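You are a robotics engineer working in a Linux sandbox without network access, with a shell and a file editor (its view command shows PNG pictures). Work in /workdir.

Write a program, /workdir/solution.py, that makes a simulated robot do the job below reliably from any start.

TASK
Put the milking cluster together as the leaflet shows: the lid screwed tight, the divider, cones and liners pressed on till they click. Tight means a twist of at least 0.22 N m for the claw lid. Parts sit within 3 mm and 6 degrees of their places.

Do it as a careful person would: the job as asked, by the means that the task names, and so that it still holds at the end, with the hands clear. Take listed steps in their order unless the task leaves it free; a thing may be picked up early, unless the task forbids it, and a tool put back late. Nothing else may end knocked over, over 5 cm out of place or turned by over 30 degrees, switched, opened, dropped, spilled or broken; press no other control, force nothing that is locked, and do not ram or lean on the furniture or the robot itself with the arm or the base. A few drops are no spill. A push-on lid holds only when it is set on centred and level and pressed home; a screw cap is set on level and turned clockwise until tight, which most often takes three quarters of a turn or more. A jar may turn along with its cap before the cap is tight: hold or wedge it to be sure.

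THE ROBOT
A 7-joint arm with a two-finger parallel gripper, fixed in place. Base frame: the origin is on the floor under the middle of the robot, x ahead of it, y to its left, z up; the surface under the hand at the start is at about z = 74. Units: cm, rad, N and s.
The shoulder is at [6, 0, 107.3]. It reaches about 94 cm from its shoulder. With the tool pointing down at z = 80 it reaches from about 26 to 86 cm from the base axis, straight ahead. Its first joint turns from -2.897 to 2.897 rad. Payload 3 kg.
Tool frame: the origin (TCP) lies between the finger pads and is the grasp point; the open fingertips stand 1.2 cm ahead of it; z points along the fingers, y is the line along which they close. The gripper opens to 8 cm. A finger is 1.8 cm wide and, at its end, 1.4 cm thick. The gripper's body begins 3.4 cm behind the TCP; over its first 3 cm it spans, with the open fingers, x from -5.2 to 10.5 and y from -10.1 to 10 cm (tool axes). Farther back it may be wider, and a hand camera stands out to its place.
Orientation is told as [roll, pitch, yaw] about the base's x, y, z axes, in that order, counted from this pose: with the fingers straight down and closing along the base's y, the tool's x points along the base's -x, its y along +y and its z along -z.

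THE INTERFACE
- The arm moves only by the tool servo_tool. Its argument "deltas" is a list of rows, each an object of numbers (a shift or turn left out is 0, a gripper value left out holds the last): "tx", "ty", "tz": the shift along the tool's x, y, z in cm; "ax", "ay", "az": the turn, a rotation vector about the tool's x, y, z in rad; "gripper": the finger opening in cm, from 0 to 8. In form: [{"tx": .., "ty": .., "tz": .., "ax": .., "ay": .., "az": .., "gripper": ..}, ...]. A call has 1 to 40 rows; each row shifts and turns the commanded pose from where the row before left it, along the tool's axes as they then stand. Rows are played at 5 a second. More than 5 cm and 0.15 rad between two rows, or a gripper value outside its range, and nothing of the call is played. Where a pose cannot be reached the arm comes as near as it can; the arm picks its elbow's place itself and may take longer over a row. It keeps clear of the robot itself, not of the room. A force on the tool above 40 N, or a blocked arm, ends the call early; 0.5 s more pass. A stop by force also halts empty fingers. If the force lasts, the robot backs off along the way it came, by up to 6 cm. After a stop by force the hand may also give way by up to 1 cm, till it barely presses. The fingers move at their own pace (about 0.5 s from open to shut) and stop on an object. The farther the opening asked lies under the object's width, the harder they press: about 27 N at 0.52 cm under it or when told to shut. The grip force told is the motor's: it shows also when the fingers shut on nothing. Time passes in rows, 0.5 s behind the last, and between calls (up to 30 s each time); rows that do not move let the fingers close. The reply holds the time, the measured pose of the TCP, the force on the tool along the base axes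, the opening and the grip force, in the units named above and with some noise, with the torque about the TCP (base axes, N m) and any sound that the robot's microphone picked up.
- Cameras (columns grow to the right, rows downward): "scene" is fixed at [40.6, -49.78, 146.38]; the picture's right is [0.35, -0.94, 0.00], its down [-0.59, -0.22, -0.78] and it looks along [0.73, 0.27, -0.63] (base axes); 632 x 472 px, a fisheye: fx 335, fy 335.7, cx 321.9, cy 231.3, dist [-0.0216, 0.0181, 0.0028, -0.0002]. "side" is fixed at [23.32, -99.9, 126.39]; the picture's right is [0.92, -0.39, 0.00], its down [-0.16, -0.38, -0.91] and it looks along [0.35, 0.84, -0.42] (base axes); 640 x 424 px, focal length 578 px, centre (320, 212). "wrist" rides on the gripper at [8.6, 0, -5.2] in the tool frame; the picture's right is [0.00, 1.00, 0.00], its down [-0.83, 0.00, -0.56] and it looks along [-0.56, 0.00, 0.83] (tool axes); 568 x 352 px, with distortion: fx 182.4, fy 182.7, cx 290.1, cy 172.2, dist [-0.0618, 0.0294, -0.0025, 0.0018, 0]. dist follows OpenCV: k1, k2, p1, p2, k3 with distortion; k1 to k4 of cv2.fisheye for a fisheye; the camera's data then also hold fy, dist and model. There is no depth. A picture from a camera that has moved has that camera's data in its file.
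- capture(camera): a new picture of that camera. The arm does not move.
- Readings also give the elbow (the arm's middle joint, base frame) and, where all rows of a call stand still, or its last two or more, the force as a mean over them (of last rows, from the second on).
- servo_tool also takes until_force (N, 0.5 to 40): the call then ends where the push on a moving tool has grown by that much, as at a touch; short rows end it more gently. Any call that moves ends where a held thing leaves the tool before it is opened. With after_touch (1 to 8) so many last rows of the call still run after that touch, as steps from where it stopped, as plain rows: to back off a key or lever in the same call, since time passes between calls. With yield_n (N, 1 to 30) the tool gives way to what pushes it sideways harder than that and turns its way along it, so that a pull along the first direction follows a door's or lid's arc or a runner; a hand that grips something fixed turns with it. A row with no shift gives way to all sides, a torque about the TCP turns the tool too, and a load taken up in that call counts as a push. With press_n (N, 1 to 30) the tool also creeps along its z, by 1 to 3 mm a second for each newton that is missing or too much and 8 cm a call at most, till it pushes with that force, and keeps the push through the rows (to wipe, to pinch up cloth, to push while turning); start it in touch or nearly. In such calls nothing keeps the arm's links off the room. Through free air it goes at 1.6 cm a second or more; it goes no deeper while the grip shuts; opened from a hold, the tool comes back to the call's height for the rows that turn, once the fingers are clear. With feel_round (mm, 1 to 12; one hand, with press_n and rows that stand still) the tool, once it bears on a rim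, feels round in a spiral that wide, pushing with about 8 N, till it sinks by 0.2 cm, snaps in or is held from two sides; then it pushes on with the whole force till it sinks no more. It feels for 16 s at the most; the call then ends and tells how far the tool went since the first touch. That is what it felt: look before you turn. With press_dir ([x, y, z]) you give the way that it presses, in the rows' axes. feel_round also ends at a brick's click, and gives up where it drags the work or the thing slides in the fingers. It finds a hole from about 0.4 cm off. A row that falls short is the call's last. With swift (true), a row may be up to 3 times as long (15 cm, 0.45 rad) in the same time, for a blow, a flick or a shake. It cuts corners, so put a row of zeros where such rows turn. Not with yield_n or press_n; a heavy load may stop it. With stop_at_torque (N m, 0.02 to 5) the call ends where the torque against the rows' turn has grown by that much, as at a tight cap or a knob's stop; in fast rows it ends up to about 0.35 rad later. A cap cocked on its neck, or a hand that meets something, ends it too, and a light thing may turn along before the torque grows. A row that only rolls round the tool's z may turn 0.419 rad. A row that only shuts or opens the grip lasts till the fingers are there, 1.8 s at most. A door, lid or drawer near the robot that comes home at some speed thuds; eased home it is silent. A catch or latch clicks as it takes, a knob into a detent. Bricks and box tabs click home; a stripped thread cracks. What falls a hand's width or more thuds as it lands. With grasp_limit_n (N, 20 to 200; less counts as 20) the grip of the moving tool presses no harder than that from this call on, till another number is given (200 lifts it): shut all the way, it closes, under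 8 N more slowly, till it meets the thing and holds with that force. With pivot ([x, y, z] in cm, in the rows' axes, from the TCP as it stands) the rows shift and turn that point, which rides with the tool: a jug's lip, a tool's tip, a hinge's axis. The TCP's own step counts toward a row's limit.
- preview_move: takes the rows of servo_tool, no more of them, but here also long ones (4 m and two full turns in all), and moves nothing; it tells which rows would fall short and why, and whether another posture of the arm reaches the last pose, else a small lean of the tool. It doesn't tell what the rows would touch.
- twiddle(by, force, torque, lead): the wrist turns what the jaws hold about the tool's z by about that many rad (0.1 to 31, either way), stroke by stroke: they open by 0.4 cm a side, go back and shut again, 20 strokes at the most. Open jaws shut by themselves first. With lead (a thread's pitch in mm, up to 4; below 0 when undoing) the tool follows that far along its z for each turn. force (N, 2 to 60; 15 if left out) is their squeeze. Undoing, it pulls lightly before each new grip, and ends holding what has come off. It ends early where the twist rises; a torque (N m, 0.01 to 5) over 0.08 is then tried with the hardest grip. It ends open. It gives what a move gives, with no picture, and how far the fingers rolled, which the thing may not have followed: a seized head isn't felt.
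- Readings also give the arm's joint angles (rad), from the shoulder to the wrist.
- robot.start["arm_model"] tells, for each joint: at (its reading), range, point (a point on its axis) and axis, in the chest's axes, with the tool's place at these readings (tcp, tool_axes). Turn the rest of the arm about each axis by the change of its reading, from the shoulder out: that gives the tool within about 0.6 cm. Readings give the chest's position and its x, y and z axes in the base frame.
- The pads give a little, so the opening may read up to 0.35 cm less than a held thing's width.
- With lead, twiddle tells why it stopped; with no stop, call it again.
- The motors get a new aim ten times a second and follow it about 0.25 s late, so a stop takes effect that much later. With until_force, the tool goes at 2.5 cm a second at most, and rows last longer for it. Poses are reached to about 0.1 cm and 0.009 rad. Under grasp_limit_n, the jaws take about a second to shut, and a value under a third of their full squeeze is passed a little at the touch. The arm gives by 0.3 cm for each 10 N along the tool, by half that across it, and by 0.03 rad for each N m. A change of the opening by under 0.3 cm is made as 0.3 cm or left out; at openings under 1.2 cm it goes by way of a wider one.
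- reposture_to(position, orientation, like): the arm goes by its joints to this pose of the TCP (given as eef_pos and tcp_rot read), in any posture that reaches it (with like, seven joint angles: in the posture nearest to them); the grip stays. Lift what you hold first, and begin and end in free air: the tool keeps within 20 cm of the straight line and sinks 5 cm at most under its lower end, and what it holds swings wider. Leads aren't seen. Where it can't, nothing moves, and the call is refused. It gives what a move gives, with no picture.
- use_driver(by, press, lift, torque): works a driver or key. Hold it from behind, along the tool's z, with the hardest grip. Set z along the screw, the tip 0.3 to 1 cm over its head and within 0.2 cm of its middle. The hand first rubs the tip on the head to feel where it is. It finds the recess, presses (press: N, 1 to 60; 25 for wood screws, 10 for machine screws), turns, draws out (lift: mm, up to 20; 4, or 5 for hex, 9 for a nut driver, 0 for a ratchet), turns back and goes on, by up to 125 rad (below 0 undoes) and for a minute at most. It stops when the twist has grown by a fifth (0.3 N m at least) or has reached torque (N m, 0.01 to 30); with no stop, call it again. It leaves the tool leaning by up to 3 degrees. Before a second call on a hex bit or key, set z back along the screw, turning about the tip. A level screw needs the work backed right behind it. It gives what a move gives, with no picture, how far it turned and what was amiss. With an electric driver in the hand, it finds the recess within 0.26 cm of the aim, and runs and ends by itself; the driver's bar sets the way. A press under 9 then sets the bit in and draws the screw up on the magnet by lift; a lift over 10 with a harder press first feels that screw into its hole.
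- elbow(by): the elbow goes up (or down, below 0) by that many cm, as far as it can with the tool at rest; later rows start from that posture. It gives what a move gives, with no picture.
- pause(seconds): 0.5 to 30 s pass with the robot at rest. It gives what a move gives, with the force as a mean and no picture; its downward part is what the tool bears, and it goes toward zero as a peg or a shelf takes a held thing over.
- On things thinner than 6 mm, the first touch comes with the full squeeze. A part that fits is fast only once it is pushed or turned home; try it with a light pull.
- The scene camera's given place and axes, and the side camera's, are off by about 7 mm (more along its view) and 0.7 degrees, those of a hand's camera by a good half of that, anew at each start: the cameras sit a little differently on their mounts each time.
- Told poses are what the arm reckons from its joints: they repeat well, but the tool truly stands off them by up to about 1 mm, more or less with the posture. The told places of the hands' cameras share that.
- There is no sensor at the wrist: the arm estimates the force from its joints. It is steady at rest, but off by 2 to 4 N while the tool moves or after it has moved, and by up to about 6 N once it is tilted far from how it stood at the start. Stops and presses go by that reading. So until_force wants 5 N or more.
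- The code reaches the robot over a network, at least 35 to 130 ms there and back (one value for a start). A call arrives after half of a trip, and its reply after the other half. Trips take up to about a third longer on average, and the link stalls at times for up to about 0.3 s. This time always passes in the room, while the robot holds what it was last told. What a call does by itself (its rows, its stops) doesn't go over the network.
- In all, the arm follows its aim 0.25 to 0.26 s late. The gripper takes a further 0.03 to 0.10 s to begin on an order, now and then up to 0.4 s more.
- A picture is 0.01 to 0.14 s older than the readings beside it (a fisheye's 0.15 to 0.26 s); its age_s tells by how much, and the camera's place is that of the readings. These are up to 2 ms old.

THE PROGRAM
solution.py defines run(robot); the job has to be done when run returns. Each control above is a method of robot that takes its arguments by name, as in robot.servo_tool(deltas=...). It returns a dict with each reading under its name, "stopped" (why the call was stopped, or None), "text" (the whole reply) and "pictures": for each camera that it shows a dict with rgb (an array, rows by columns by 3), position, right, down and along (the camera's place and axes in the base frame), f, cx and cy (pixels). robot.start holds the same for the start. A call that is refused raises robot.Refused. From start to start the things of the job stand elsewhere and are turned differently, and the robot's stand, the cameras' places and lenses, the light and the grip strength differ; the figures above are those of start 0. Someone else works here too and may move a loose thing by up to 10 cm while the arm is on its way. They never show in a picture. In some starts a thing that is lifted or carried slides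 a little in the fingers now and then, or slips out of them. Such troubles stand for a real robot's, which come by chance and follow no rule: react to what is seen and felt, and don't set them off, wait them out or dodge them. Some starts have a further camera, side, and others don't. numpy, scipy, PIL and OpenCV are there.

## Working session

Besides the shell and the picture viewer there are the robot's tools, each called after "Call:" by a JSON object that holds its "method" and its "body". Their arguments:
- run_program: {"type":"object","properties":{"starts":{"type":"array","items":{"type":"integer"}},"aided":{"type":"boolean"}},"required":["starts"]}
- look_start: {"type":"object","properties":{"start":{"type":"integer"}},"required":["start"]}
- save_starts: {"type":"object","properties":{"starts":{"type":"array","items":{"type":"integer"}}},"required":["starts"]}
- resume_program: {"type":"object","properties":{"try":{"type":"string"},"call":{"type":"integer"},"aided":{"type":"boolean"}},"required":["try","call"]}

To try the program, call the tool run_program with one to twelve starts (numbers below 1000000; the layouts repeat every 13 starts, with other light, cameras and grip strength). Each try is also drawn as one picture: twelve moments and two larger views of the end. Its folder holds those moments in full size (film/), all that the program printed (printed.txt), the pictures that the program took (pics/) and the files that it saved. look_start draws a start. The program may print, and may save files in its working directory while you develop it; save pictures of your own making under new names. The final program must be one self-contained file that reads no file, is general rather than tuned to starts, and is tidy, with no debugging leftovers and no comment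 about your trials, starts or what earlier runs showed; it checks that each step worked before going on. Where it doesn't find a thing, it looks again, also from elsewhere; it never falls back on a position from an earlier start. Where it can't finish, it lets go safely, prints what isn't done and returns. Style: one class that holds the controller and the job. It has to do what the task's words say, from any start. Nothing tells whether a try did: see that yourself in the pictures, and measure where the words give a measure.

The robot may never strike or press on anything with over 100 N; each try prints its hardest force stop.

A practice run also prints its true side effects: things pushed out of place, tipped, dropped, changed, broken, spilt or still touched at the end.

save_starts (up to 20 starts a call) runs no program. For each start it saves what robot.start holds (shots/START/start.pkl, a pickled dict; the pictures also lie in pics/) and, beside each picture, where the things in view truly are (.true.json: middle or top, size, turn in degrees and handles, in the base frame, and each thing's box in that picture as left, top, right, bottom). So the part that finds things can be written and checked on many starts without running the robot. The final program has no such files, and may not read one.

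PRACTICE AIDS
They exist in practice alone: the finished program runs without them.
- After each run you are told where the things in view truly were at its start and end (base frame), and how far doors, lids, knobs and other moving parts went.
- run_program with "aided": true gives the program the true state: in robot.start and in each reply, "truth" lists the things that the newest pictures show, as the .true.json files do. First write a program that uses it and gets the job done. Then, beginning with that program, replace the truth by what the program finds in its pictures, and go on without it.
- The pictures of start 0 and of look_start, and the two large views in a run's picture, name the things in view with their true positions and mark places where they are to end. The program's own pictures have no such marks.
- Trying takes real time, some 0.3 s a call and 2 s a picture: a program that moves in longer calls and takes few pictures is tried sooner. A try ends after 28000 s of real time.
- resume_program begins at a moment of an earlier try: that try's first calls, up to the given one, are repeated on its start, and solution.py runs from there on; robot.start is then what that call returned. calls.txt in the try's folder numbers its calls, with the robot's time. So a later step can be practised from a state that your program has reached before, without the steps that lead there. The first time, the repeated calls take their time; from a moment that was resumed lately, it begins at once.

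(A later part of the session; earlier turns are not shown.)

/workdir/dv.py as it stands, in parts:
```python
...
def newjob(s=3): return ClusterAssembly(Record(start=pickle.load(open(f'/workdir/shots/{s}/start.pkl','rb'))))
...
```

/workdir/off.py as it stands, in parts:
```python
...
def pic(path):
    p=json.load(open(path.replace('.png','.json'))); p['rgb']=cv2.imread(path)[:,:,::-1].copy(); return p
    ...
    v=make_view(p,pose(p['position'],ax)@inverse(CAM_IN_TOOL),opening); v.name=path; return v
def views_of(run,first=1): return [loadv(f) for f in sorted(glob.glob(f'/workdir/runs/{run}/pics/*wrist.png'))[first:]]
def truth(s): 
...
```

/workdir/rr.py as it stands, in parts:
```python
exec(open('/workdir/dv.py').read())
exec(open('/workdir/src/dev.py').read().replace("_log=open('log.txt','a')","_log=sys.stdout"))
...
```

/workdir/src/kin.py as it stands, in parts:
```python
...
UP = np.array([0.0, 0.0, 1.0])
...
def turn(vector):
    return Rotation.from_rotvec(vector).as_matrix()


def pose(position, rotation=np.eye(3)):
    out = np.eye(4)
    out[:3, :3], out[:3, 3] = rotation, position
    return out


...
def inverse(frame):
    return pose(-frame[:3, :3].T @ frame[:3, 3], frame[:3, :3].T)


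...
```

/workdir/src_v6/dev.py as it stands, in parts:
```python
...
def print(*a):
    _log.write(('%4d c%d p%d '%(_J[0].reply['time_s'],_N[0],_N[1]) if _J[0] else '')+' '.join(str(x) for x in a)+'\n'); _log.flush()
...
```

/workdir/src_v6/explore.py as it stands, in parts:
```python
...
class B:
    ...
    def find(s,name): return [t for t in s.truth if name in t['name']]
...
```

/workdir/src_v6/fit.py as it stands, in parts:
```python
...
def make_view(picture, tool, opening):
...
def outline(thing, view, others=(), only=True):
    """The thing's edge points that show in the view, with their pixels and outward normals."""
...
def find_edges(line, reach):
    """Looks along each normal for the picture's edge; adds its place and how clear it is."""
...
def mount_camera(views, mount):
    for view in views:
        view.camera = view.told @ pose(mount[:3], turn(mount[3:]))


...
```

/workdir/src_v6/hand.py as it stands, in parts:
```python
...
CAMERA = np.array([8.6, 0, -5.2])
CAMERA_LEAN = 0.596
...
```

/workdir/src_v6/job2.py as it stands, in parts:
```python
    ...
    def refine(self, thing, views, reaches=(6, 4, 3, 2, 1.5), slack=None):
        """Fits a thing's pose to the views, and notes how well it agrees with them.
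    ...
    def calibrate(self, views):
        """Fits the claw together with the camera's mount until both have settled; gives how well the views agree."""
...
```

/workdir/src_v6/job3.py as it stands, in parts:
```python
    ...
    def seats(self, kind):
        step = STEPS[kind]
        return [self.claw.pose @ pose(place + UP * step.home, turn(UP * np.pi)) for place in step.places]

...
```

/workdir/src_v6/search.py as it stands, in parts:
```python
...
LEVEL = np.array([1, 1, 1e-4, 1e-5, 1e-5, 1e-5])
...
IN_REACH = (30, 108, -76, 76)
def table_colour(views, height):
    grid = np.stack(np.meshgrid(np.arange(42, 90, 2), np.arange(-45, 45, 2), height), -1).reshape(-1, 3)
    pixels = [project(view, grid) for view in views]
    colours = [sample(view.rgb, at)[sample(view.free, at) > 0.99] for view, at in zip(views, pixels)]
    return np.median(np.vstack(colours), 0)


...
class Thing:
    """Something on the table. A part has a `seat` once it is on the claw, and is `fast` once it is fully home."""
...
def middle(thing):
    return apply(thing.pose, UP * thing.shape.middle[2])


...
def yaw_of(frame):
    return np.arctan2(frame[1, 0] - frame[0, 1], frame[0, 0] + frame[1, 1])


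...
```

Call:
{"method": "run_program", "body": {"starts": [150,151,152,153,154,155,156,157,158,159]}}

```text
start 150: the program ran to its end; ended at 2012 s after 1435 calls; force stops 0; side effects: none; picture: runs/047_start150/film.png
truly, at the start (base frame, cm): valve ball middle [72.3, 51.1, 75.0], turned 48.0 degrees; claw seal middle [78.0, 40.0, 75.8], turned -90.0 degrees; teat cup shell middle [56.3, 0.1, 79.9], turned -15.0 degrees; teat cup shell middle [79.1, -6.6, 79.9], turned 115.0 degrees; teat cup shell middle [65.8, -8.9, 79.9], turned 160.0 degrees; teat cup shell middle [55.6, -47.3, 79.9], turned -86.0 degrees; claw lid middle [45.7, 9.5, 76.0], turned -91.0 degrees; air divider middle [80.1, 0.9, 75.1], turned 167.0 degrees; amber sight cone middle [79.8, 12.2, 76.1], turned 169.0 degrees; teat cup liner middle [85.2, -38.1, 76.1], turned 106.0 degrees; amber sight cone middle [55.1, 11.8, 76.1], turned -10.0 degrees; teat cup liner middle [56.6, -21.7, 76.1], turned -170.0 degrees; amber sight cone middle [56.7, 37.4, 76.1], turned 114.0 degrees; teat cup liner middle [54.2, -37.2, 76.1], turned -25.0 degrees; amber sight cone middle [61.3, 48.9, 76.1], turned 90.0 degrees; teat cup liner middle [69.7, -19.3, 76.4], turned -158.0 degrees
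truly, at the end (base frame, cm): valve ball middle [66.9, 1.9, 77.2], turned -162.0 degrees; claw seal middle [67.0, 2.0, 78.7], turned -45.0 degrees; teat cup shell middle [60.0, 8.4, 86.4], turned -91.0 degrees; teat cup shell middle [72.8, 8.3, 86.4], turned -89.0 degrees; teat cup shell middle [72.8, -4.5, 86.4], turned -89.0 degrees; teat cup shell middle [60.0, -4.5, 86.4], turned -87.0 degrees; claw lid middle [67.0, 2.0, 80.9], turned 75.0 degrees; air divider middle [67.0, 2.0, 83.0], turned -179.0 degrees; amber sight cone middle [73.4, -4.4, 80.2], turned -61.0 degrees; teat cup liner middle [60.6, -4.4, 90.2], turned -78.0 degrees; amber sight cone middle [73.4, 8.4, 80.2], turned 1.0 degrees; teat cup liner middle [73.4, -4.5, 90.2], turned 163.0 degrees; amber sight cone middle [60.6, 8.4, 80.2], turned 61.0 degrees; teat cup liner middle [60.6, 8.4, 90.2], turned -122.0 degrees; amber sight cone middle [60.6, -4.4, 80.2], turned 17.0 degrees; teat cup liner middle [73.4, 8.3, 90.2], turned -146.0 degrees
Looking again: the cone is not where it was.
The cluster is assembled.

start 151: the program ran to its end; ended at 2150 s after 1598 calls; force stops 0; side effects: none; picture: runs/047_start151/film.png
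truly, at the start (base frame, cm): valve ball middle [70.2, 29.1, 75.0], turned 52.0 degrees; claw seal middle [78.0, 50.0, 75.8], turned -90.0 degrees; teat cup shell middle [66.1, -34.6, 79.9], turned -132.0 degrees; teat cup shell middle [57.7, -3.3, 79.9], turned 81.0 degrees; teat cup shell middle [48.5, -11.3, 79.9], turned 69.0 degrees; teat cup shell middle [58.4, -16.0, 79.9], turned 9.0 degrees; claw lid middle [57.5, 23.1, 76.3], turned 139.0 degrees; air divider middle [60.7, 42.6, 75.1], turned -117.0 degrees; amber sight cone middle [47.5, 33.1, 76.1], turned -63.0 degrees; teat cup liner middle [73.7, 8.4, 77.3], turned -47.0 degrees; amber sight cone middle [81.0, 20.7, 76.1], turned -151.0 degrees; teat cup liner middle [88.1, -25.1, 76.1], turned -36.0 degrees; amber sight cone middle [66.2, 63.7, 76.1], turned 84.0 degrees; teat cup liner middle [77.2, 1.5, 76.1], turned -134.0 degrees; amber sight cone middle [47.8, 49.2, 76.1], turned 92.0 degrees; teat cup liner middle [50.9, -25.9, 76.1], turned 177.0 degrees
truly, at the end (base frame, cm): valve ball middle [67.1, 12.1, 77.2], turned 93.0 degrees; claw seal middle [67.0, 12.0, 78.7], turned 68.0 degrees; teat cup shell middle [60.0, 5.6, 86.4], turned -91.0 degrees; teat cup shell middle [72.8, 18.4, 86.4], turned -91.0 degrees; teat cup shell middle [60.1, 18.4, 86.4], turned -91.0 degrees; teat cup shell middle [72.9, 5.6, 86.4], turned -90.0 degrees; claw lid middle [67.0, 12.0, 80.9], turned -54.0 degrees; air divider middle [67.0, 12.0, 83.0], turned 179.0 degrees; amber sight cone middle [73.4, 5.6, 80.2], turned -126.0 degrees; teat cup liner middle [73.4, 18.4, 90.2], turned -116.0 degrees; amber sight cone middle [73.4, 18.4, 80.2], turned -136.0 degrees; teat cup liner middle [60.6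, 5.6, 90.2], turned 119.0 degrees; amber sight cone middle [60.6, 5.6, 80.2], turned 2.0 degrees; teat cup liner middle [60.6, 18.4, 90.2], turned -58.0 degrees; amber sight cone middle [60.6, 18.4, 80.2], turned 43.0 degrees; teat cup liner middle [73.5, 5.6, 90.2], turned 161.0 degrees
Looking again: the hand did not get to its place.
The cluster is assembled.

start 152: the program ran to its end; ended at 2107 s after 1563 calls; force stops 0; side effects: none; picture: runs/047_start152/film.png
truly, at the start (base frame, cm): valve ball middle [76.4, 29.1, 75.8], turned 89.0 degrees; claw seal middle [78.0, 45.0, 75.8], turned -90.0 degrees; teat cup shell middle [55.0, -8.0, 79.9], turned 104.0 degrees; teat cup shell middle [49.5, 2.7, 79.9], turned -112.0 degrees; teat cup shell middle [83.3, -36.1, 79.9], turned -91.0 degrees; teat cup shell middle [73.2, -46.3, 79.9], turned -109.0 degrees; claw lid middle [48.5, 50.9, 76.0], turned 2.0 degrees; air divider middle [87.7, 34.4, 75.1], turned -28.0 degrees; amber sight cone middle [59.3, 54.9, 76.1], turned -118.0 degrees; teat cup liner middle [80.0, 5.5, 76.1], turned -24.0 degrees; amber sight cone middle [80.8, 17.3, 76.1], turned 69.0 degrees; teat cup liner middle [65.3, 16.5, 76.4], turned 151.0 degrees; amber sight cone middle [57.1, 45.5, 76.1], turned -65.0 degrees; teat cup liner middle [59.0, -28.5, 76.1], turned 134.0 degrees; amber sight cone middle [67.5, 46.5, 76.1], turned -35.0 degrees; teat cup liner middle [51.7, -23.3, 76.1], turned 157.0 degrees
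truly, at the end (base frame, cm): valve ball middle [67.0, 7.0, 77.2], turned 44.0 degrees; claw seal middle [66.9, 7.0, 78.7], turned -76.0 degrees; teat cup shell middle [72.8, 0.6, 86.4], turned -89.0 degrees; teat cup shell middle [72.8, 13.3, 86.4], turned -84.0 degrees; teat cup shell middle [60.0, 13.4, 86.4], turned -88.0 degrees; teat cup shell middle [60.0, 0.6, 86.4], turned -90.0 degrees; claw lid middle [67.0, 7.0, 80.9], turned 103.0 degrees; air divider middle [67.0, 7.0, 83.0], turned -91.0 degrees; amber sight cone middle [60.6, 0.6, 80.2], turned -70.0 degrees; teat cup liner middle [73.4, 0.6, 90.2], turned -91.0 degrees; amber sight cone middle [73.4, 13.4, 80.2], turned 73.0 degrees; teat cup liner middle [73.4, 13.4, 90.2], turned 155.0 degrees; amber sight cone middle [60.6, 13.4, 80.2], turned -70.0 degrees; teat cup liner middle [60.6, 0.6, 90.2], turned -159.0 degrees; amber sight cone middle [73.4, 0.6, 80.2], turned -105.0 degrees; teat cup liner middle [60.6, 13.4, 90.2], turned -142.0 degrees
The cluster is assembled.

start 153: the program ran to its end; ended at 1770 s after 1365 calls; force stops 0; side effects: none; picture: runs/047_start153/film.png
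truly, at the start (base frame, cm): valve ball middle [60.8, 46.4, 75.0], turned 60.0 degrees; claw seal middle [77.7, 45.3, 75.8], turned -87.0 degrees; teat cup shell middle [66.7, -25.0, 79.9], turned -74.0 degrees; teat cup shell middle [55.8, 2.5, 79.9], turned -68.0 degrees; teat cup shell middle [62.8, -35.1, 79.9], turned -43.0 degrees; teat cup shell middle [82.3, -45.9, 79.9], turned 9.0 degrees; claw lid middle [67.6, 15.7, 76.5], turned -172.0 degrees; air divider middle [80.4, 4.1, 75.1], turned 41.0 degrees; amber sight cone middle [51.7, 26.9, 76.1], turned -90.0 degrees; teat cup liner middle [62.1, -10.7, 76.1], turned -162.0 degrees; amber sight cone middle [44.8, 43.7, 76.1], turned -32.0 degrees; teat cup liner middle [65.6, -43.8, 76.1], turned 46.0 degrees; amber sight cone middle [66.1, 53.9, 76.1], turned -52.0 degrees; teat cup liner middle [54.0, -38.6, 76.1], turned -108.0 degrees; amber sight cone middle [63.5, 40.0, 76.1], turned -83.0 degrees; teat cup liner middle [55.8, -26.7, 76.1], turned 167.0 degrees
truly, at the end (base frame, cm): valve ball middle [67.0, 6.9, 77.2], turned -81.0 degrees; claw seal middle [67.0, 7.0, 78.7], turned -50.0 degrees; teat cup shell middle [72.8, 13.4, 86.4], turned -89.0 degrees; teat cup shell middle [72.8, 0.6, 86.4], turned -89.0 degrees; teat cup shell middle [60.1, 13.3, 86.4], turned -89.0 degrees; teat cup shell middle [60.0, 0.6, 86.4], turned -89.0 degrees; claw lid middle [67.0, 7.0, 80.9], turned 1.0 degrees; air divider middle [67.0, 7.0, 83.0], turned -1.0 degrees; amber sight cone middle [73.4, 13.4, 80.2], turned -75.0 degrees; teat cup liner middle [73.4, 0.6, 90.2], turned -107.0 degrees; amber sight cone middle [60.6, 13.4, 80.2], turned -65.0 degrees; teat cup liner middle [60.6, 0.6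, 90.2], turned 139.0 degrees; amber sight cone middle [60.6, 0.6, 80.2], turned -107.0 degrees; teat cup liner middle [60.6, 13.3, 90.2], turned -70.0 degrees; amber sight cone middle [73.4, 0.6, 80.2], turned -97.0 degrees; teat cup liner middle [73.4, 13.4, 90.2], turned -132.0 degrees
Looking again: the divider is not where it was.
The cluster is assembled.

start 154: the program ran to its end; ended at 2015 s after 1500 calls; force stops 0; side effects: none; picture: runs/047_start154/film.png
truly, at the start (base frame, cm): valve ball middle [84.0, 38.1, 75.0], turned -167.0 degrees; claw seal middle [73.7, 30.0, 75.8], turned -90.0 degrees; teat cup shell middle [56.8, -14.2, 79.9], turned 116.0 degrees; teat cup shell middle [57.6, -37.0, 79.9], turned -53.0 degrees; teat cup shell middle [71.5, -62.9, 79.9], turned 177.0 degrees; teat cup shell middle [63.1, -49.9, 79.9], turned -170.0 degrees; claw lid middle [66.7, 12.2, 76.5], turned 51.0 degrees; air divider middle [57.8, 35.0, 75.1], turned -79.0 degrees; amber sight cone middle [81.4, 1.9, 76.1], turned -152.0 degrees; teat cup liner middle [75.2, -7.1, 76.6], turned 37.0 degrees; amber sight cone middle [70.6, 39.3, 76.1], turned -124.0 degrees; teat cup liner middle [53.0, -48.5, 76.1], turned 98.0 degrees; amber sight cone middle [58.9, 14.2, 76.1], turned -178.0 degrees; teat cup liner middle [76.1, -16.7, 76.3], turned -18.0 degrees; amber sight cone middle [56.9, -3.1, 76.1], turned 75.0 degrees; teat cup liner middle [70.3, -34.1, 76.3], turned 103.0 degrees
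truly, at the end (base frame, cm): valve ball middle [66.9, -8.1, 77.2], turned 118.0 degrees; claw seal middle [67.0, -8.0, 78.7], turned -103.0 degrees; teat cup shell middle [72.9, -1.6, 86.4], turned -89.0 degrees; teat cup shell middle [72.9, -14.4, 86.4], turned -89.0 degrees; teat cup shell middle [60.0, -14.4, 86.4], turned -89.0 degrees; teat cup shell middle [60.0, -1.6, 86.4], turned -89.0 degrees; claw lid middle [67.0, -8.0, 80.9], turned 179.0 degrees; air divider middle [67.0, -8.0, 83.0], turned -89.0 degrees; amber sight cone middle [73.4, -14.4, 80.2], turned -148.0 degrees; teat cup liner middle [60.6, -1.6, 90.2], turned -107.0 degrees; amber sight cone middle [60.6, -14.4, 80.2], turned 141.0 degrees; teat cup liner middle [60.6, -14.4, 90.2], turned -128.0 degrees; amber sight cone middle [60.6, -1.6, 80.2], turned -178.0 degrees; teat cup liner middle [73.5, -1.6, 90.2], turned -165.0 degrees; amber sight cone middle [73.4, -1.6, 80.2], turned 59.0 degrees; teat cup liner middle [73.5, -14.4, 90.2], turned 165.0 degrees
The cluster is assembled.

start 155: the program ran to its end; ended at 2072 s after 1446 calls; force stops 0; side effects: none; picture: runs/047_start155/film.png
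truly, at the start (base frame, cm): valve ball middle [58.4, 29.5, 75.0], turned 113.0 degrees; claw seal middle [68.2, 44.6, 75.8], turned -76.0 degrees; teat cup shell middle [51.2, -2.7, 79.9], turned -147.0 degrees; teat cup shell middle [45.2, -11.5, 79.9], turned 175.0 degrees; teat cup shell middle [64.0, -45.1, 79.9], turned -127.0 degrees; teat cup shell middle [67.1, -22.1, 79.9], turned -58.0 degrees; claw lid middle [61.4, 19.5, 76.0], turned 171.0 degrees; air divider middle [65.0, 10.2, 75.6], turned 132.0 degrees; amber sight cone middle [46.1, 41.7, 76.1], turned 72.0 degrees; teat cup liner middle [67.9, -32.5, 76.1], turned 50.0 degrees; amber sight cone middle [50.6, 16.4, 76.1], turned -85.0 degrees; teat cup liner middle [71.1, 0.8, 79.3], turned -158.0 degrees; amber sight cone middle [85.2, 30.4, 76.1], turned 28.0 degrees; teat cup liner middle [86.1, -35.2, 76.3], turned 150.0 degrees; amber sight cone middle [75.5, 17.0, 76.1], turned 117.0 degrees; teat cup liner middle [82.1, -48.8, 76.1], turned 16.0 degrees
truly, at the end (base frame, cm): valve ball middle [67.1, 2.1, 77.2], turned 115.0 degrees; claw seal middle [67.0, 2.0, 78.7], turned -149.0 degrees; teat cup shell middle [72.9, 8.3, 86.4], turned -92.0 degrees; teat cup shell middle [60.0, 8.4, 86.4], turned -92.0 degrees; teat cup shell middle [60.0, -4.4, 86.4], turned -89.0 degrees; teat cup shell middle [72.9, -4.5, 86.4], turned -91.0 degrees; claw lid middle [67.0, 2.0, 80.9], turned -32.0 degrees; air divider middle [67.0, 2.0, 83.0], turned 90.0 degrees; amber sight cone middle [60.6, -4.4, 80.2], turned 93.0 degrees; teat cup liner middle [73.5, 8.3, 90.2], turned -144.0 degrees; amber sight cone middle [73.4, -4.4, 80.2], turned -90.0 degrees; teat cup liner middle [73.4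, -4.5, 90.2], turned -160.0 degrees; amber sight cone middle [60.6, 8.4, 80.2], turned -13.0 degrees; teat cup liner middle [60.6, -4.4, 90.2], turned 134.0 degrees; amber sight cone middle [73.4, 8.4, 80.2], turned 117.0 degrees; teat cup liner middle [60.6, 8.4, 90.2], turned 132.0 degrees
Looking again: the cone is not where it was.
The cluster is assembled.

start 156: the program ran to its end; ended at 2077 s after 1555 calls; force stops 0; side effects: none; picture: runs/047_start156/film.png
truly, at the start (base frame, cm): valve ball middle [47.2, 1.0, 75.0], turned -31.0 degrees; claw seal middle [77.7, 34.6, 75.8], turned -91.0 degrees; teat cup shell middle [64.7, -39.8, 79.9], turned 9.0 degrees; teat cup shell middle [64.4, -27.7, 79.9], turned 6.0 degrees; teat cup shell middle [60.6, -56.7, 79.9], turned 172.0 degrees; teat cup shell middle [88.1, -41.4, 79.9], turned 78.0 degrees; claw lid middle [59.2, 8.3, 76.0], turned 28.0 degrees; air divider middle [65.9, -20.2, 75.1], turned 21.0 degrees; amber sight cone middle [59.8, 20.1, 76.1], turned -70.0 degrees; teat cup liner middle [88.4, -33.3, 76.2], turned 29.0 degrees; amber sight cone middle [78.3, 7.8, 76.1], turned -77.0 degrees; teat cup liner middle [60.4, -5.6, 79.3], turned 79.0 degrees; amber sight cone middle [87.6, 23.9, 76.1], turned -6.0 degrees; teat cup liner middle [51.8, -23.9, 76.1], turned 108.0 degrees; amber sight cone middle [63.7, 33.6, 76.1], turned -38.0 degrees; teat cup liner middle [51.4, -40.3, 76.1], turned -81.0 degrees
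truly, at the end (base frame, cm): valve ball middle [67.1, -8.1, 77.2], turned 39.0 degrees; claw seal middle [67.0, -8.1, 78.7], turned -164.0 degrees; teat cup shell middle [72.9, -14.4, 86.4], turned -88.0 degrees; teat cup shell middle [72.8, -1.6, 86.4], turned -89.0 degrees; teat cup shell middle [60.0, -1.6, 86.4], turned -91.0 degrees; teat cup shell middle [60.0, -14.4, 86.4], turned -88.0 degrees; claw lid middle [67.0, -8.0, 80.9], turned -178.0 degrees; air divider middle [67.0, -8.0, 83.0], turned 0.0 degrees; amber sight cone middle [73.4, -14.4, 80.2], turned -118.0 degrees; teat cup liner middle [73.4, -1.6, 90.2], turned 145.0 degrees; amber sight cone middle [73.4, -1.6, 80.2], turned -114.0 degrees; teat cup liner middle [60.6, -14.3, 90.2], turned 47.0 degrees; amber sight cone middle [60.6, -1.6, 80.2], turned -45.0 degrees; teat cup liner middle [73.4, -14.4, 90.2], turned -129.0 degrees; amber sight cone middle [60.6, -14.4, 80.2], turned -58.0 degrees; teat cup liner middle [60.6, -1.6, 90.2], turned -98.0 degrees
Looking again: the shell has moved.
The cluster is assembled.

start 157: the program ran to its end; ended at 2495 s after 1819 calls; force stops 0; side effects: none; picture: runs/047_start157/film.png
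truly, at the start (base frame, cm): valve ball middle [59.7, 5.9, 75.0], turned -165.0 degrees; claw seal middle [78.0, 30.0, 75.8], turned -90.0 degrees; teat cup shell middle [78.3, -3.0, 79.9], turned 69.0 degrees; teat cup shell middle [46.6, -18.8, 79.9], turned -139.0 degrees; teat cup shell middle [67.5, -27.8, 79.9], turned -62.0 degrees; teat cup shell middle [57.6, -41.8, 79.9], turned 157.0 degrees; claw lid middle [92.0, 21.4, 76.0], turned -101.0 degrees; air divider middle [67.7, -14.1, 75.6], turned -45.0 degrees; amber sight cone middle [47.9, 22.2, 76.1], turned -16.0 degrees; teat cup liner middle [53.4, -3.9, 76.1], turned 93.0 degrees; amber sight cone middle [65.0, 20.9, 76.1], turned 88.0 degrees; teat cup liner middle [54.4, -17.3, 76.3], turned 75.0 degrees; amber sight cone middle [67.8, 12.5, 76.1], turned 119.0 degrees; teat cup liner middle [78.3, -14.3, 76.1], turned 114.0 degrees; amber sight cone middle [57.1, 22.7, 76.1], turned -120.0 degrees; teat cup liner middle [71.6, -55.5, 76.1], turned -165.0 degrees
truly, at the end (base frame, cm): valve ball middle [67.0, -7.9, 77.2], turned -51.0 degrees; claw seal middle [67.0, -8.0, 78.7], turned -165.0 degrees; teat cup shell middle [60.1, -14.4, 86.4], turned -89.0 degrees; teat cup shell middle [60.0, -1.7, 86.4], turned -88.0 degrees; teat cup shell middle [72.9, -1.6, 86.4], turned -87.0 degrees; teat cup shell middle [72.9, -14.4, 86.4], turned -87.0 degrees; claw lid middle [67.0, -8.0, 80.9], turned 124.0 degrees; air divider middle [67.0, -8.0, 83.0], turned 1.0 degrees; amber sight cone middle [60.6, -14.4, 80.2], turned -71.0 degrees; teat cup liner middle [73.4, -14.4, 90.2], turned -123.0 degrees; amber sight cone middle [73.4, -14.4, 80.2], turned 69.0 degrees; teat cup liner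 middle [73.5, -1.6, 90.2], turned -137.0 degrees; amber sight cone middle [73.4, -1.6, 80.2], turned 92.0 degrees; teat cup liner middle [60.6, -1.7, 90.2], turned -153.0 degrees; amber sight cone middle [60.6, -1.6, 80.2], turned -163.0 degrees; teat cup liner middle [60.6, -14.4, 90.2], turned -148.0 degrees
Looking again: the fingers met something at the divider.
Looking again: the divider is not on its seat.
Looking again: the shell slipped out.
Looking again: the shell has moved.
The cluster is assembled.

start 158: the program ran to its end; ended at 1895 s after 1394 calls; force stops 1, the hardest at 40 N; side effects: none; picture: runs/047_start158/film.png
truly, at the start (base frame, cm): valve ball middle [73.8, 47.9, 75.0], turned -179.0 degrees; claw seal middle [78.0, 40.0, 75.8], turned -90.0 degrees; teat cup shell middle [78.4, 2.0, 79.9], turned 64.0 degrees; teat cup shell middle [61.5, -17.3, 79.9], turned 5.0 degrees; teat cup shell middle [44.3, -5.1, 79.9], turned -72.0 degrees; teat cup shell middle [63.4, -33.5, 79.9], turned -160.0 degrees; claw lid middle [77.4, 12.0, 76.3], turned -132.0 degrees; air divider middle [66.5, 7.4, 75.6], turned -24.0 degrees; amber sight cone middle [48.5, 17.3, 76.1], turned -80.0 degrees; teat cup liner middle [69.0, -19.3, 76.1], turned -84.0 degrees; amber sight cone middle [51.3, 29.0, 76.1], turned -102.0 degrees; teat cup liner middle [55.3, 0.9, 76.1], turned 62.0 degrees; amber sight cone middle [52.4, 7.6, 76.1], turned -57.0 degrees; teat cup liner middle [51.2, -32.3, 76.1], turned 147.0 degrees; amber sight cone middle [57.5, 33.9, 76.1], turned 177.0 degrees; teat cup liner middle [82.0, -35.1, 76.3], turned 138.0 degrees
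truly, at the end (base frame, cm): valve ball middle [67.1, 1.9, 77.2], turned 136.0 degrees; claw seal middle [67.0, 2.0, 78.7], turned -131.0 degrees; teat cup shell middle [60.0, 8.3, 86.4], turned -87.0 degrees; teat cup shell middle [72.8, 8.4, 86.4], turned -91.0 degrees; teat cup shell middle [72.8, -4.4, 86.4], turned -88.0 degrees; teat cup shell middle [60.1, -4.4, 86.4], turned -90.0 degrees; claw lid middle [67.0, 2.0, 80.9], turned 96.0 degrees; air divider middle [67.0, 2.0, 83.0], turned 0.0 degrees; amber sight cone middle [73.4, -4.4, 80.2], turned -135.0 degrees; teat cup liner middle [60.6, 8.4, 90.2], turned -107.0 degrees; amber sight cone middle [60.6, 8.4, 80.2], turned -92.0 degrees; teat cup liner middle [73.4, 8.4, 90.2], turned -141.0 degrees; amber sight cone middle [73.4, 8.4, 80.2], turned -98.0 degrees; teat cup liner middle [73.4, -4.4, 90.2], turned 149.0 degrees; amber sight cone middle [60.6, -4.4, 80.2], turned 157.0 degrees; teat cup liner middle [60.6, -4.4, 90.2], turned -68.0 degrees
Looking again: the cone is not where it was.
The cluster is assembled.

start 159: the program ran to its end; ended at 1780 s after 1361 calls; force stops 0; side effects: none; picture: runs/047_start159/film.png
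truly, at the start (base frame, cm): valve ball middle [53.3, 46.2, 75.0], turned -71.0 degrees; claw seal middle [77.7, 39.3, 75.8], turned -92.0 degrees; teat cup shell middle [75.5, -49.7, 79.9], turned 105.0 degrees; teat cup shell middle [54.3, -11.0, 79.9], turned 165.0 degrees; teat cup shell middle [54.3, -26.1, 79.9], turned 85.0 degrees; teat cup shell middle [62.6, -44.2, 79.9], turned -3.0 degrees; claw lid middle [79.1, 20.1, 76.8], turned 15.0 degrees; air divider middle [81.4, 4.2, 75.1], turned 51.0 degrees; amber sight cone middle [60.5, 25.0, 76.1], turned -52.0 degrees; teat cup liner middle [64.7, 23.7, 76.1], turned 153.0 degrees; amber sight cone middle [54.9, 53.5, 76.1], turned 117.0 degrees; teat cup liner middle [79.4, -8.7, 76.1], turned -153.0 degrees; amber sight cone middle [80.4, 11.4, 76.1], turned 79.0 degrees; teat cup liner middle [70.2, -24.6, 76.3], turned -19.0 degrees; amber sight cone middle [67.3, 34.5, 76.1], turned -91.0 degrees; teat cup liner middle [66.8, -34.9, 76.1], turned -169.0 degrees
truly, at the end (base frame, cm): valve ball middle [67.0, 1.9, 77.2], turned -67.0 degrees; claw seal middle [67.0, 2.0, 78.7], turned -76.0 degrees; teat cup shell middle [60.1, -4.4, 86.4], turned -92.0 degrees; teat cup shell middle [72.9, 8.3, 86.4], turned -89.0 degrees; teat cup shell middle [72.8, -4.5, 86.4], turned -88.0 degrees; teat cup shell middle [60.0, 8.4, 86.4], turned -89.0 degrees; claw lid middle [67.0, 2.0, 80.9], turned -149.0 degrees; air divider middle [67.0, 2.0, 83.0], turned -1.0 degrees; amber sight cone middle [73.4, -4.4, 80.2], turned -107.0 degrees; teat cup liner middle [73.4, 8.4, 90.2], turned -137.0 degrees; amber sight cone middle [60.6, -4.4, 80.2], turned 56.0 degrees; teat cup liner middle [60.6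, 8.4, 90.2], turned -81.0 degrees; amber sight cone middle [73.4, 8.4, 80.2], turned 57.0 degrees; teat cup liner middle [73.4, -4.4, 90.2], turned -108.0 degrees; amber sight cone middle [60.6, 8.4, 80.2], turned -106.0 degrees; teat cup liner middle [60.7, -4.4, 90.2], turned -76.0 degrees
Looking again: the divider is not where it was.
The cluster is assembled.
```

```bash
cd /workdir && ls runs/047_start152 | head; ls runs/047_start152/pics | wc -l; for r in runs/046*; do echo $r; grep "inspect shell" $r/log.txt | cut -c1-130; done | head -70
```

```text
calls.txt
film
film.png
pics
printed.txt
solution.py
334
runs/046_start133
 911 c677 p73   inspect shell [73.3   8.54 86.39] t0 y-179 e0.86 c0.86 m1.07 n32 [ 0.02  0.07 -0.01] 
 989 c736 p79   inspect shell [73.26 -4.27 86.4 ] t0 y-178 e0.83 c0.83 m1.13 n28 [-0.01  0.06  0.  ] 
1008 c752 p82   inspect shell [73.29 -4.28 86.42] t0 y-178 e0.83 c0.83 m1.13 n51 [0.02 0.06 0.02] 
1084 c811 p88   inspect shell [60.46  8.54 86.37] t1 y-179 e0.79 c0.79 m1.07 n25 [-0.02  0.07 -0.03] 
1103 c827 p91   inspect shell [60.52  8.54 86.41] t0 y-180 e0.85 c0.85 m1.07 n54 [0.04 0.07 0.01] 
1193 c894 p97   inspect shell [60.49 -4.29 86.36] t1 y176 e0.82 c0.82 m1.09 n26 [ 0.02  0.04 -0.04] 
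1212 c910 p100   inspect shell [60.49 -4.29 86.41] t0 y176 e0.83 c0.83 m1.09 n53 [0.02 0.04 0.01] 
1250 c940 p103   inspect shell [60.44 -4.37 86.39] t0 y-180 e0.81 c0.81 m1.09 n35 [-0.03 -0.04 -0.01] 
runs/046_start134
 944 c715 p80   inspect shell [73.43 13.4  86.31] t0 y173 e0.79 c0.79 m1.01 n35 [ 0.05 -0.   -0.09] 
 983 c746 p83   inspect shell [73.41 13.38 86.39] t0 y-177 e0.86 c0.86 m1.01 n34 [ 0.03 -0.02 -0.01] 
1019 c775 p86   inspect shell [73.43 13.44 86.41] t0 y-180 e0.86 c0.86 m1.01 n27 [0.05 0.03 0.01] 
1038 c791 p89   inspect shell [73.45 13.44 86.39] t0 y178 e0.85 c0.85 m1.01 n49 [ 0.06  0.04 -0.01] 
1126 c857 p95   inspect shell [73.39  0.59 86.4 ] t0 y178 e0.86 c0.86 m1.04 n20 [ 0.   -0.01  0.  ] 
1145 c873 p98   inspect shell [73.42  0.59 86.39] t0 y178 e0.82 c0.82 m1.04 n43 [ 0.03 -0.01 -0.01] 
1184 c906 p101   inspect shell [73.35  0.59 86.41] t0 y-180 e0.89 c0.89 m1.04 n21 [-0.04 -0.01  0.01] 
1203 c922 p104   inspect shell [73.37  0.61 86.38] t0 y-180 e0.81 c0.81 m1.04 n49 [-0.02  0.01 -0.02] 
1280 c980 p110   inspect shell [60.6  13.38 86.31] t0 y-180 e0.81 c0.81 m1.11 n27 [ 0.02 -0.01 -0.09] 
1299 c996 p113   inspect shell [60.61 13.37 86.36] t0 y180 e0.85 c0.85 m1.11 n50 [ 0.03 -0.02 -0.04] 
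1377 c1056 p119   inspect shell [60.62  0.6  86.34] t1 y174 e0.78 c0.78 m1.11 n27 [ 0.02  0.01 -0.06] 
1396 c1072 p122   inspect shell [60.64  0.6  86.37] t0 y174 e0.82 c0.82 m1.11 n47 [ 0.05  0.01 -0.03] 
1431 c1099 p125   inspect shell [60.61  0.6  86.38] t0 y-180 e0.82 c0.82 m1.11 n31 [ 0.02  0.01 -0.02] 
runs/046_start135
 949 c700 p78   inspect shell [73.32 -1.47 86.43] t0 y-178 e0.83 c0.83 m1.11 n40 [-0.05  0.03  0.03] 
1122 c823 p98   inspect shell [73.32 -1.48 86.43] t0 y-179 e0.89 c0.89 m1.11 n21 [-0.04  0.03  0.03] 
1141 c839 p101   inspect shell [73.36 -1.48 86.38] t0 y-178 e0.85 c0.85 m1.11 n48 [-0.01  0.02 -0.02] 
1216 c898 p107   inspect shell [ 73.37 -14.35  86.41] t0 y-179 e0.90 c0.90 m0.99 n35 [-0.02 -0.04  0.01] 
1296 c961 p113   inspect shell [60.57 -1.54 86.4 ] t0 y178 e0.87 c0.87 m1.13 n31 [ 0.01 -0.01  0.  ] 
1424 c1059 p124   inspect shell [ 60.57 -14.36  86.37] t0 y178 e0.86 c0.86 m0.81 n34 [-0.02 -0.03 -0.03] 
runs/046_start136
1014 c738 p83   inspect shell [73.5  13.42 86.4 ] t0 y179 e0.77 c0.77 m0.96 n32 [ 0.02  0.04 -0.  ] 
1089 c797 p89   inspect shell [73.35  0.58 86.44] t0 y176 e0.86 c0.86 m1.04 n29 [-0.13 -0.    0.04] 
1108 c813 p92   inspect shell [73.36  0.58 86.42] t0 y176 e0.82 c0.82 m1.04 n64 [-0.11 -0.01  0.02] 
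1147 c844 p95   inspect shell [73.35  0.59 86.44] t0 y-178 e0.83 c0.83 m1.04 n28 [-0.12  0.    0.04] 
1166 c860 p98   inspect shell [73.37  0.61 86.41] t0 y-178 e0.80 c0.80 m1.04 n56 [-0.11  0.02  0.01] 
1246 c922 p104   inspect shell [60.63 13.35 86.39] t0 y175 e0.84 c0.84 m1.13 n35 [-0.05 -0.04 -0.01] 
1283 c951 p107   inspect shell [60.6  13.42 86.43] t0 y-179 e0.89 c0.89 m1.13 n33 [-0.08  0.03  0.03] 
1362 c1010 p113   inspect shell [60.64  0.59 86.45] t0 y177 e0.83 c0.83 m1.10 n32 [-0.03  0.    0.05] 
1400 c1040 p116   inspect shell [60.63  0.62 86.42] t0 y-179 e0.85 c0.85 m1.10 n28 [-0.05  0.03  0.02] 
1419 c1056 p119   inspect shell [60.65  0.64 86.4 ] t0 y-179 e0.81 c0.81 m1.10 n56 [-0.02  0.05 -0.  ] 
runs/046_start141
1001 c729 p83   inspect shell [73.5  -1.61 86.42] t0 y177 e0.80 c0.80 m1.13 n26 [0.01 0.03 0.02] 
1021 c745 p86   inspect shell [73.5 -1.6 86.4] t0 y178 e0.79 c0.79 m1.13 n52 [0.   0.04 0.  ] 
1093 c799 p92   inspect shell [ 73.49 -14.44  86.44] t0 y179 e0.87 c0.87 m1.08 n29 [0.01 0.   0.04] 
1113 c815 p95   inspect shell [ 73.53 -14.44  86.41] t0 y178 e0.78 c0.78 m1.08 n44 [0.04 0.   0.01] 
1153 c846 p98   inspect shell [ 73.47 -14.5   86.45] t0 y179 e0.79 c0.79 m1.08 n34 [-0.02 -0.06  0.05] 
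1239 c913 p104   inspect shell [60.71 -1.6  86.42] t0 y177 e0.82 c0.82 m1.11 n28 [0.01 0.03 0.02] 
1258 c929 p107   inspect shell [60.74 -1.59 86.4 ] t0 y177 e0.80 c0.80 m1.11 n53 [ 0.04  0.04 -0.  ] 
1298 c960 p110   inspect shell [60.7  -1.57 86.41] t0 y179 e0.79 c0.79 m1.11 n29 [-0.    0.05  0.01] 
1318 c976 p113   inspect shell [60.71 -1.58 86.4 ] t0 y179 e0.77 c0.77 m1.11 n54 [0.01 0.05 0.  ] 
1460 c1081 p124   inspect shell [ 60.68 -14.46  86.44] t0 y177 e0.84 c0.84 m1.12 n35 [-0.01 -0.03  0.04] 
1493 c1105 p127   inspect shell [ 60.65 -14.45  86.42] t0 y179 e0.85 c0.85 m1.12 n35 [-0.04 -0.02  0.02] 
1908 c1416 p169   inspect shell [ 60.68 -14.43  86.38] t1 y177 e0.81 c0.81 m1.12 n18 [-0.   -0.01 -0.02] 
1928 c1432 p172   inspect shell [ 60.69 -14.44  86.39] t0 y180 e0.70 c0.70 m1.12 n44 [ 0.   -0.01 -0.01] 
runs/046_start144
1098 c807 p93   inspect shell [73.54 -1.5  86.4 ] t0 y177 e0.86 c0.86 m1.10 n30 [ 0.07  0.03 -0.  ] 
1117 c823 p96   inspect shell [73.55 -1.5  86.38] t0 y178 e0.82 c0.82 m1.10 n56 [ 0.08  0.03 -0.02] 
1194 c884 p102   inspect shell [ 73.49 -14.36  86.4 ] t0 y180 e0.79 c0.79 m1.07 n31 [ 0.01 -0.03 -0.  ] 
1274 c947 p108   inspect shell [60.68 -1.56 86.42] t0 y-180 e0.78 c0.78 m0.86 n38 [ 0.01 -0.02  0.02] 
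1344 c999 p114   inspect shell [ 60.68 -14.33  86.42] t0 y-178 e0.88 c0.88 m1.17 n34 [-0.    0.01  0.02] 
1384 c1032 p117   inspect shell [ 60.65 -14.39  86.4 ] t0 y-179 e0.86 c0.86 m1.17 n34 [-0.03 -0.05 -0.  ] 
```

View /workdir/runs/047_start152/film.png

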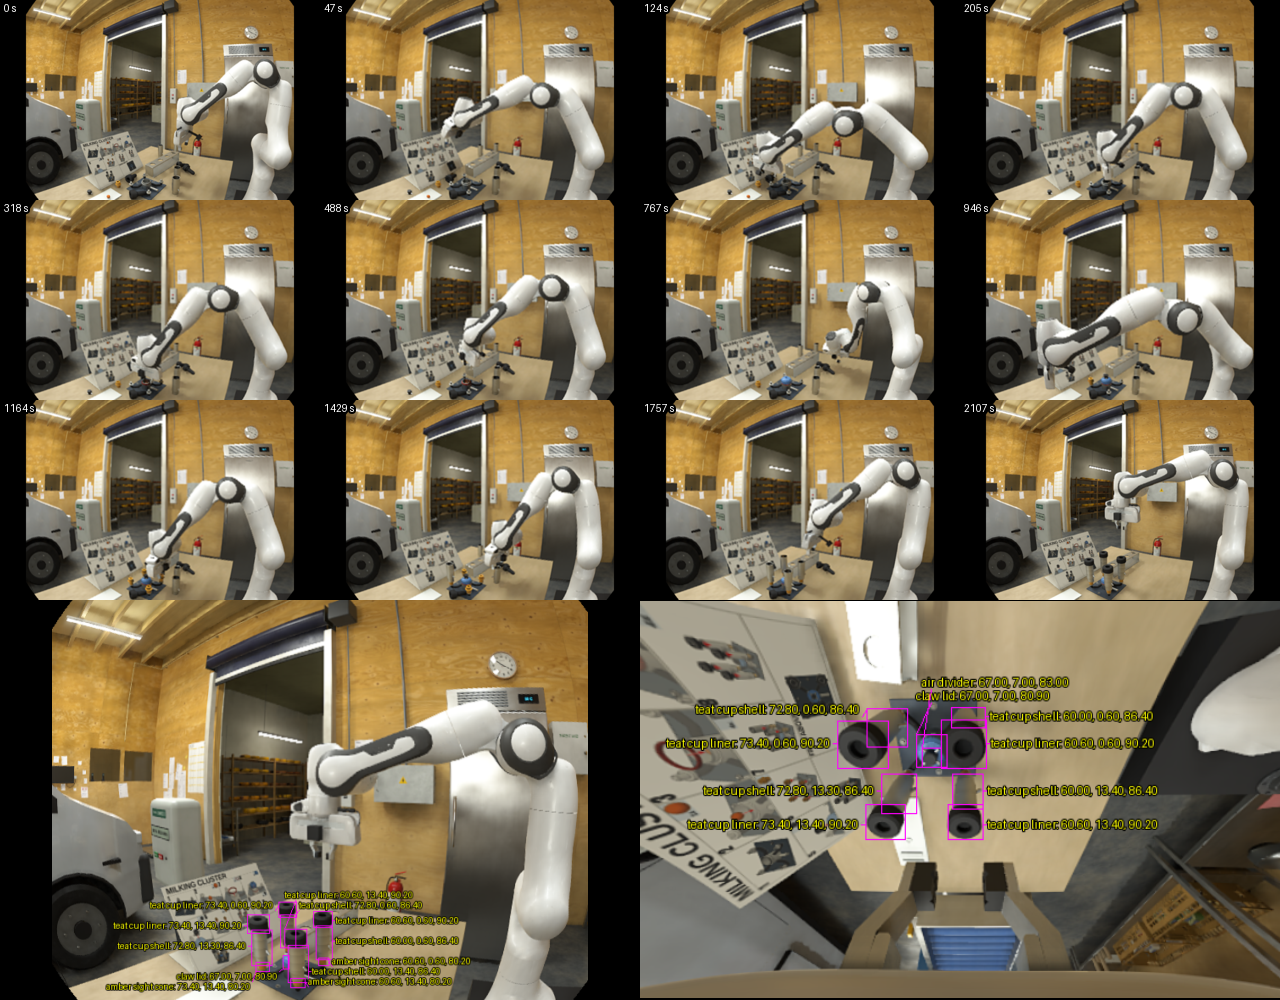

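```bash
cd /workdir && cat dv.py | cut -c1-200 | head -40; sed -n 900,906p runs/047_start152/calls.txt | cut -c1-250; ls runs/047_start152/pics | sed -n 200,206p; python - <<'E'
import json,glob
f=sorted(glob.glob('/workdir/runs/047_start152/pics/*wrist.json'))
print(open(f[100]).read()[:700])
E
```

```text
exec(open('/workdir/off.py').read())
exec(open('/workdir/src/hand.py').read()); exec(''.join(l for f in sorted(glob.glob('/workdir/src/job*.py')) for l in open(f) if 'claw = Thing' not in l or '# dbg' not in l))
def newjob(s=3): return ClusterAssembly(Record(start=pickle.load(open(f'/workdir/shots/{s}/start.pkl','rb'))))
def save(j,f): pickle.dump(([{k:v for k,v in vars(t).items() if k!='shape'} for t in j.things],j.mount,j.table_colour,j.table),open(f,'wb'))
def load(j,f):
    T,j.mount,j.table_colour,j.table=pickle.load(open(f,'rb')); j.things=[Record(shape=j.shapes[t['kind']],**t) for t in T]; return j
def vs_truth(t,TR):
    c=apply(t.pose,t.shape.middle if t.kind=='shell' else UP*t.shape.middle[2]); Q=[q for q in TR if t.kind==q['name'].split()[-1]]
    if not Q: return '(%.1f %.1f %.0f)'%(*c[:2],np.degrees(yaw_of(t.pose)))
    q=min(Q,key=lambda q:np.linalg.norm(c-q['centre'])); o='e%.1f t%.0f/%d'%(np.linalg.norm(c-q['centre']),tilt_of(t.pose),q['tilt'])
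    if t.kind in NIPPLES: o+=' y%.0f n%.0f'%(np.degrees(wrapped(yaw_of(t.pose)-np.radians(q['yaw']-90),NIPPLES[t.kind])),t.nipples)
    return o
COL={'claw':(120,90,60),'rack':(160,160,160),'leaflet':(200,200,120),'board':(230,230,230),'shell':(90,160,90),'liner':(0,0,0),'lid':(255,120,0),'cone':(0,170,255),'seal':(0,0,255),'ball':(0,90,255),'
def topmap(j,box=(45,100,-62,10),k=7,tag='',balls=None):
    im=np.full((int((box[1]-box[0])*k),int((box[3]-box[2])*k),3),(170,205,225),np.uint8); px=lambda p:np.c_[(box[3]-p[:,1])*k,(box[1]-p[:,0])*k].astype(int)
    for r in (80,85,90): cv2.circle(im,tuple(px(np.array([[6.,0]]))[0].tolist()),int(r*k),(140,170,190),1)
    for t in j.things:
        for q in px(apply(t.pose,t.shape.points)): cv2.circle(im,tuple(q.tolist()),1,COL[t.kind],-1)
    if balls is not None:
        for q,r in zip(px(balls),balls[:,3]): cv2.circle(im,tuple(q.tolist()),int(r*k),(0,0,200),1)
    cv2.putText(im,tag,(4,18),0,.7,(0,0,255),2); cv2.rectangle(im,(0,0),im.shape[1::-1],(0,0,0),2); return im
900 1232.1 s servo_tool
901 1233.5 s servo_tool
902 1234.9 s servo_tool
903 1236.3 s servo_tool
904 1237.3 s servo_tool
905 1239.4 s servo_tool
906 1241.7 s servo_tool
228_wrist.png
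238_wrist.json
238_wrist.png
248_wrist.json
248_wrist.png
265_wrist.json
265_wrist.png
{"position": [66.85, -1.63, 93.62], "right": [-1.0, 0.0012, 0.0004], "down": [0.0012, 0.8274, 0.5616], "along": [0.0003, 0.5616, -0.8274], "f": 182.4, "cx": 290.1, "cy": 172.2, "fy": 182.7, "dist": [-0.0618, 0.0294, -0.0025, 0.0018, 0], "model": "radial", "age_s": 0.047}
```

```bash
cd /workdir && cat off.py | cut -c1-220 | head -20; cat > yawhist.py <<'E'
exec(open('/workdir/dv.py').read())
import json
d=sys.argv[1]; sx,sy=map(float,sys.argv[2:4]); first=int(sys.argv[4])
pics=sorted(glob.glob(d+'/pics/*wrist.png'),key=lambda n:int(os.path.basename(n).split('_')[0]))
j=newjob()
c,s=np.cos(CAMERA_LEAN),np.sin(CAMERA_LEAN)
inT=pose(CAMERA,np.array([[0,1,0],[-c,0,-s],[-s,0,c]]).T)
def view(p,op=8):
    P=pic(pics[p]); cam=pose(P['position'],Rotation.from_matrix(np.array([P['right'],P['down'],P['along']]).T).as_matrix())
    v=make_view(P,cam@inverse(inT),op); mount_camera([v],j.mount); return v
V=[view(p) for p in range(1,19)]
j.table_colour=table_colour(V,74); j.find('claw',V[:14],IN_REACH,least=.25); j.claw=j.things[0]; j.calibrate(V); print(middle(j.claw),np.degrees(yaw_of(j.claw.pose)),j.mount,len(pics))
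seat=min(j.seats('shell'),key=lambda s:np.hypot(s[0,3]-sx,s[1,3]-sy))
for p in range(first,len(pics)):
    v=view(p); t=Thing('shell',j.shapes['shell'],seat); t.slack=LEVEL
    if np.linalg.norm(v.camera[:3,3]-middle(t))>30: continue
    j.refine(t,[v],(3,2,1.5),LEVEL)
    if t.edges<.35: continue
    t.pose=pose(t.pose[:3,3],seat[:3,:3]); base=t.pose; marks=[]
    A=np.radians(np.arange(-15,15.1,.5))
    for a in A:
        t.pose=base@pose(0,turn(UP*a)); L=find_edges(outline(t,v,[],t.shape.piece>0),2)
        marks.append((L.clear*np.exp(-(L.shift/1.3)**2)-.25)[L.rim].sum())
    marks=ndimage.gaussian_filter1d(np.array(marks),2)
    if marks.max()>4: print(p,os.path.basename(pics[p]),'cam',(v.camera[:3,3]-middle(t)).round(0),'e%.2f'%t.edges,'off',(middle(t)-seat[:3,3])[:2].round(2),'yaw %.1f n%.0f'%(np.degrees(A[marks.argmax()]),marks.max()))
E
python yawhist.py runs/047_start152 73.4 13.4 70 2>&1 | cut -c1-140 | head -60
```

```text
import json,glob,pickle,time,sys,os
for _f in ('kin','shapes','fit','parts','search'): exec(open(f'/workdir/src/{_f}.py').read())
np.set_printoptions(precision=2,suppress=True,linewidth=170)
CAM_IN_TOOL=pose([8.6,0,-5.2],Rotation.from_matrix(np.array([[0,1,0],[-.8265,0,-.563],[-.563,0,.8265]]).T).as_matrix())
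def pic(path):
    p=json.load(open(path.replace('.png','.json'))); p['rgb']=cv2.imread(path)[:,:,::-1].copy(); return p
def loadv(path,opening=8):
    p=pic(path); ax=Rotation.from_matrix(np.array([p['right'],p['down'],p['along']]).T).as_matrix()
    v=make_view(p,pose(p['position'],ax)@inverse(CAM_IN_TOOL),opening); v.name=path; return v
def views_of(run,first=1): return [loadv(f) for f in sorted(glob.glob(f'/workdir/runs/{run}/pics/*wrist.png'))[first:]]
def truth(s): 
    out={}
    for c in ('scene','side','wrist'):
        for t in json.load(open(f'/workdir/shots/{s}/pics/000_{c}.true.json'))['things']: out[tuple(t['centre'])]=t
    return list(out.values())
def draw(view,things,k=3,size=None,centre=None,others=(),gamma=.75):
    im=((view.rgb[:,:,::-1]/255)**gamma*255).astype(np.uint8)
    if size:
        c=project(view,centre); x0,y0=(c-size/2).round().astype(int)
        im=cv2.warpAffine(im,np.array([[1.,0,-x0],[0,1,-y0]]),(size,size))
Traceback (most recent call last):
  File "/workdir/yawhist.py", line 12, in <module>
    j.table_colour=table_colour(V,74); j.find('claw',V[:14],IN_REACH,least=.25); j.claw=j.things[0]; j.calibrate(V); print(middle(j.claw),np
                                       ~~~~~~^^^^^^^^^^^^^^^^^^^^^^^^^^^^^^^^^^
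  File "<string>", line 291, in find
NameError: name 'say' is not defined. Did you mean: 'sy'?
```

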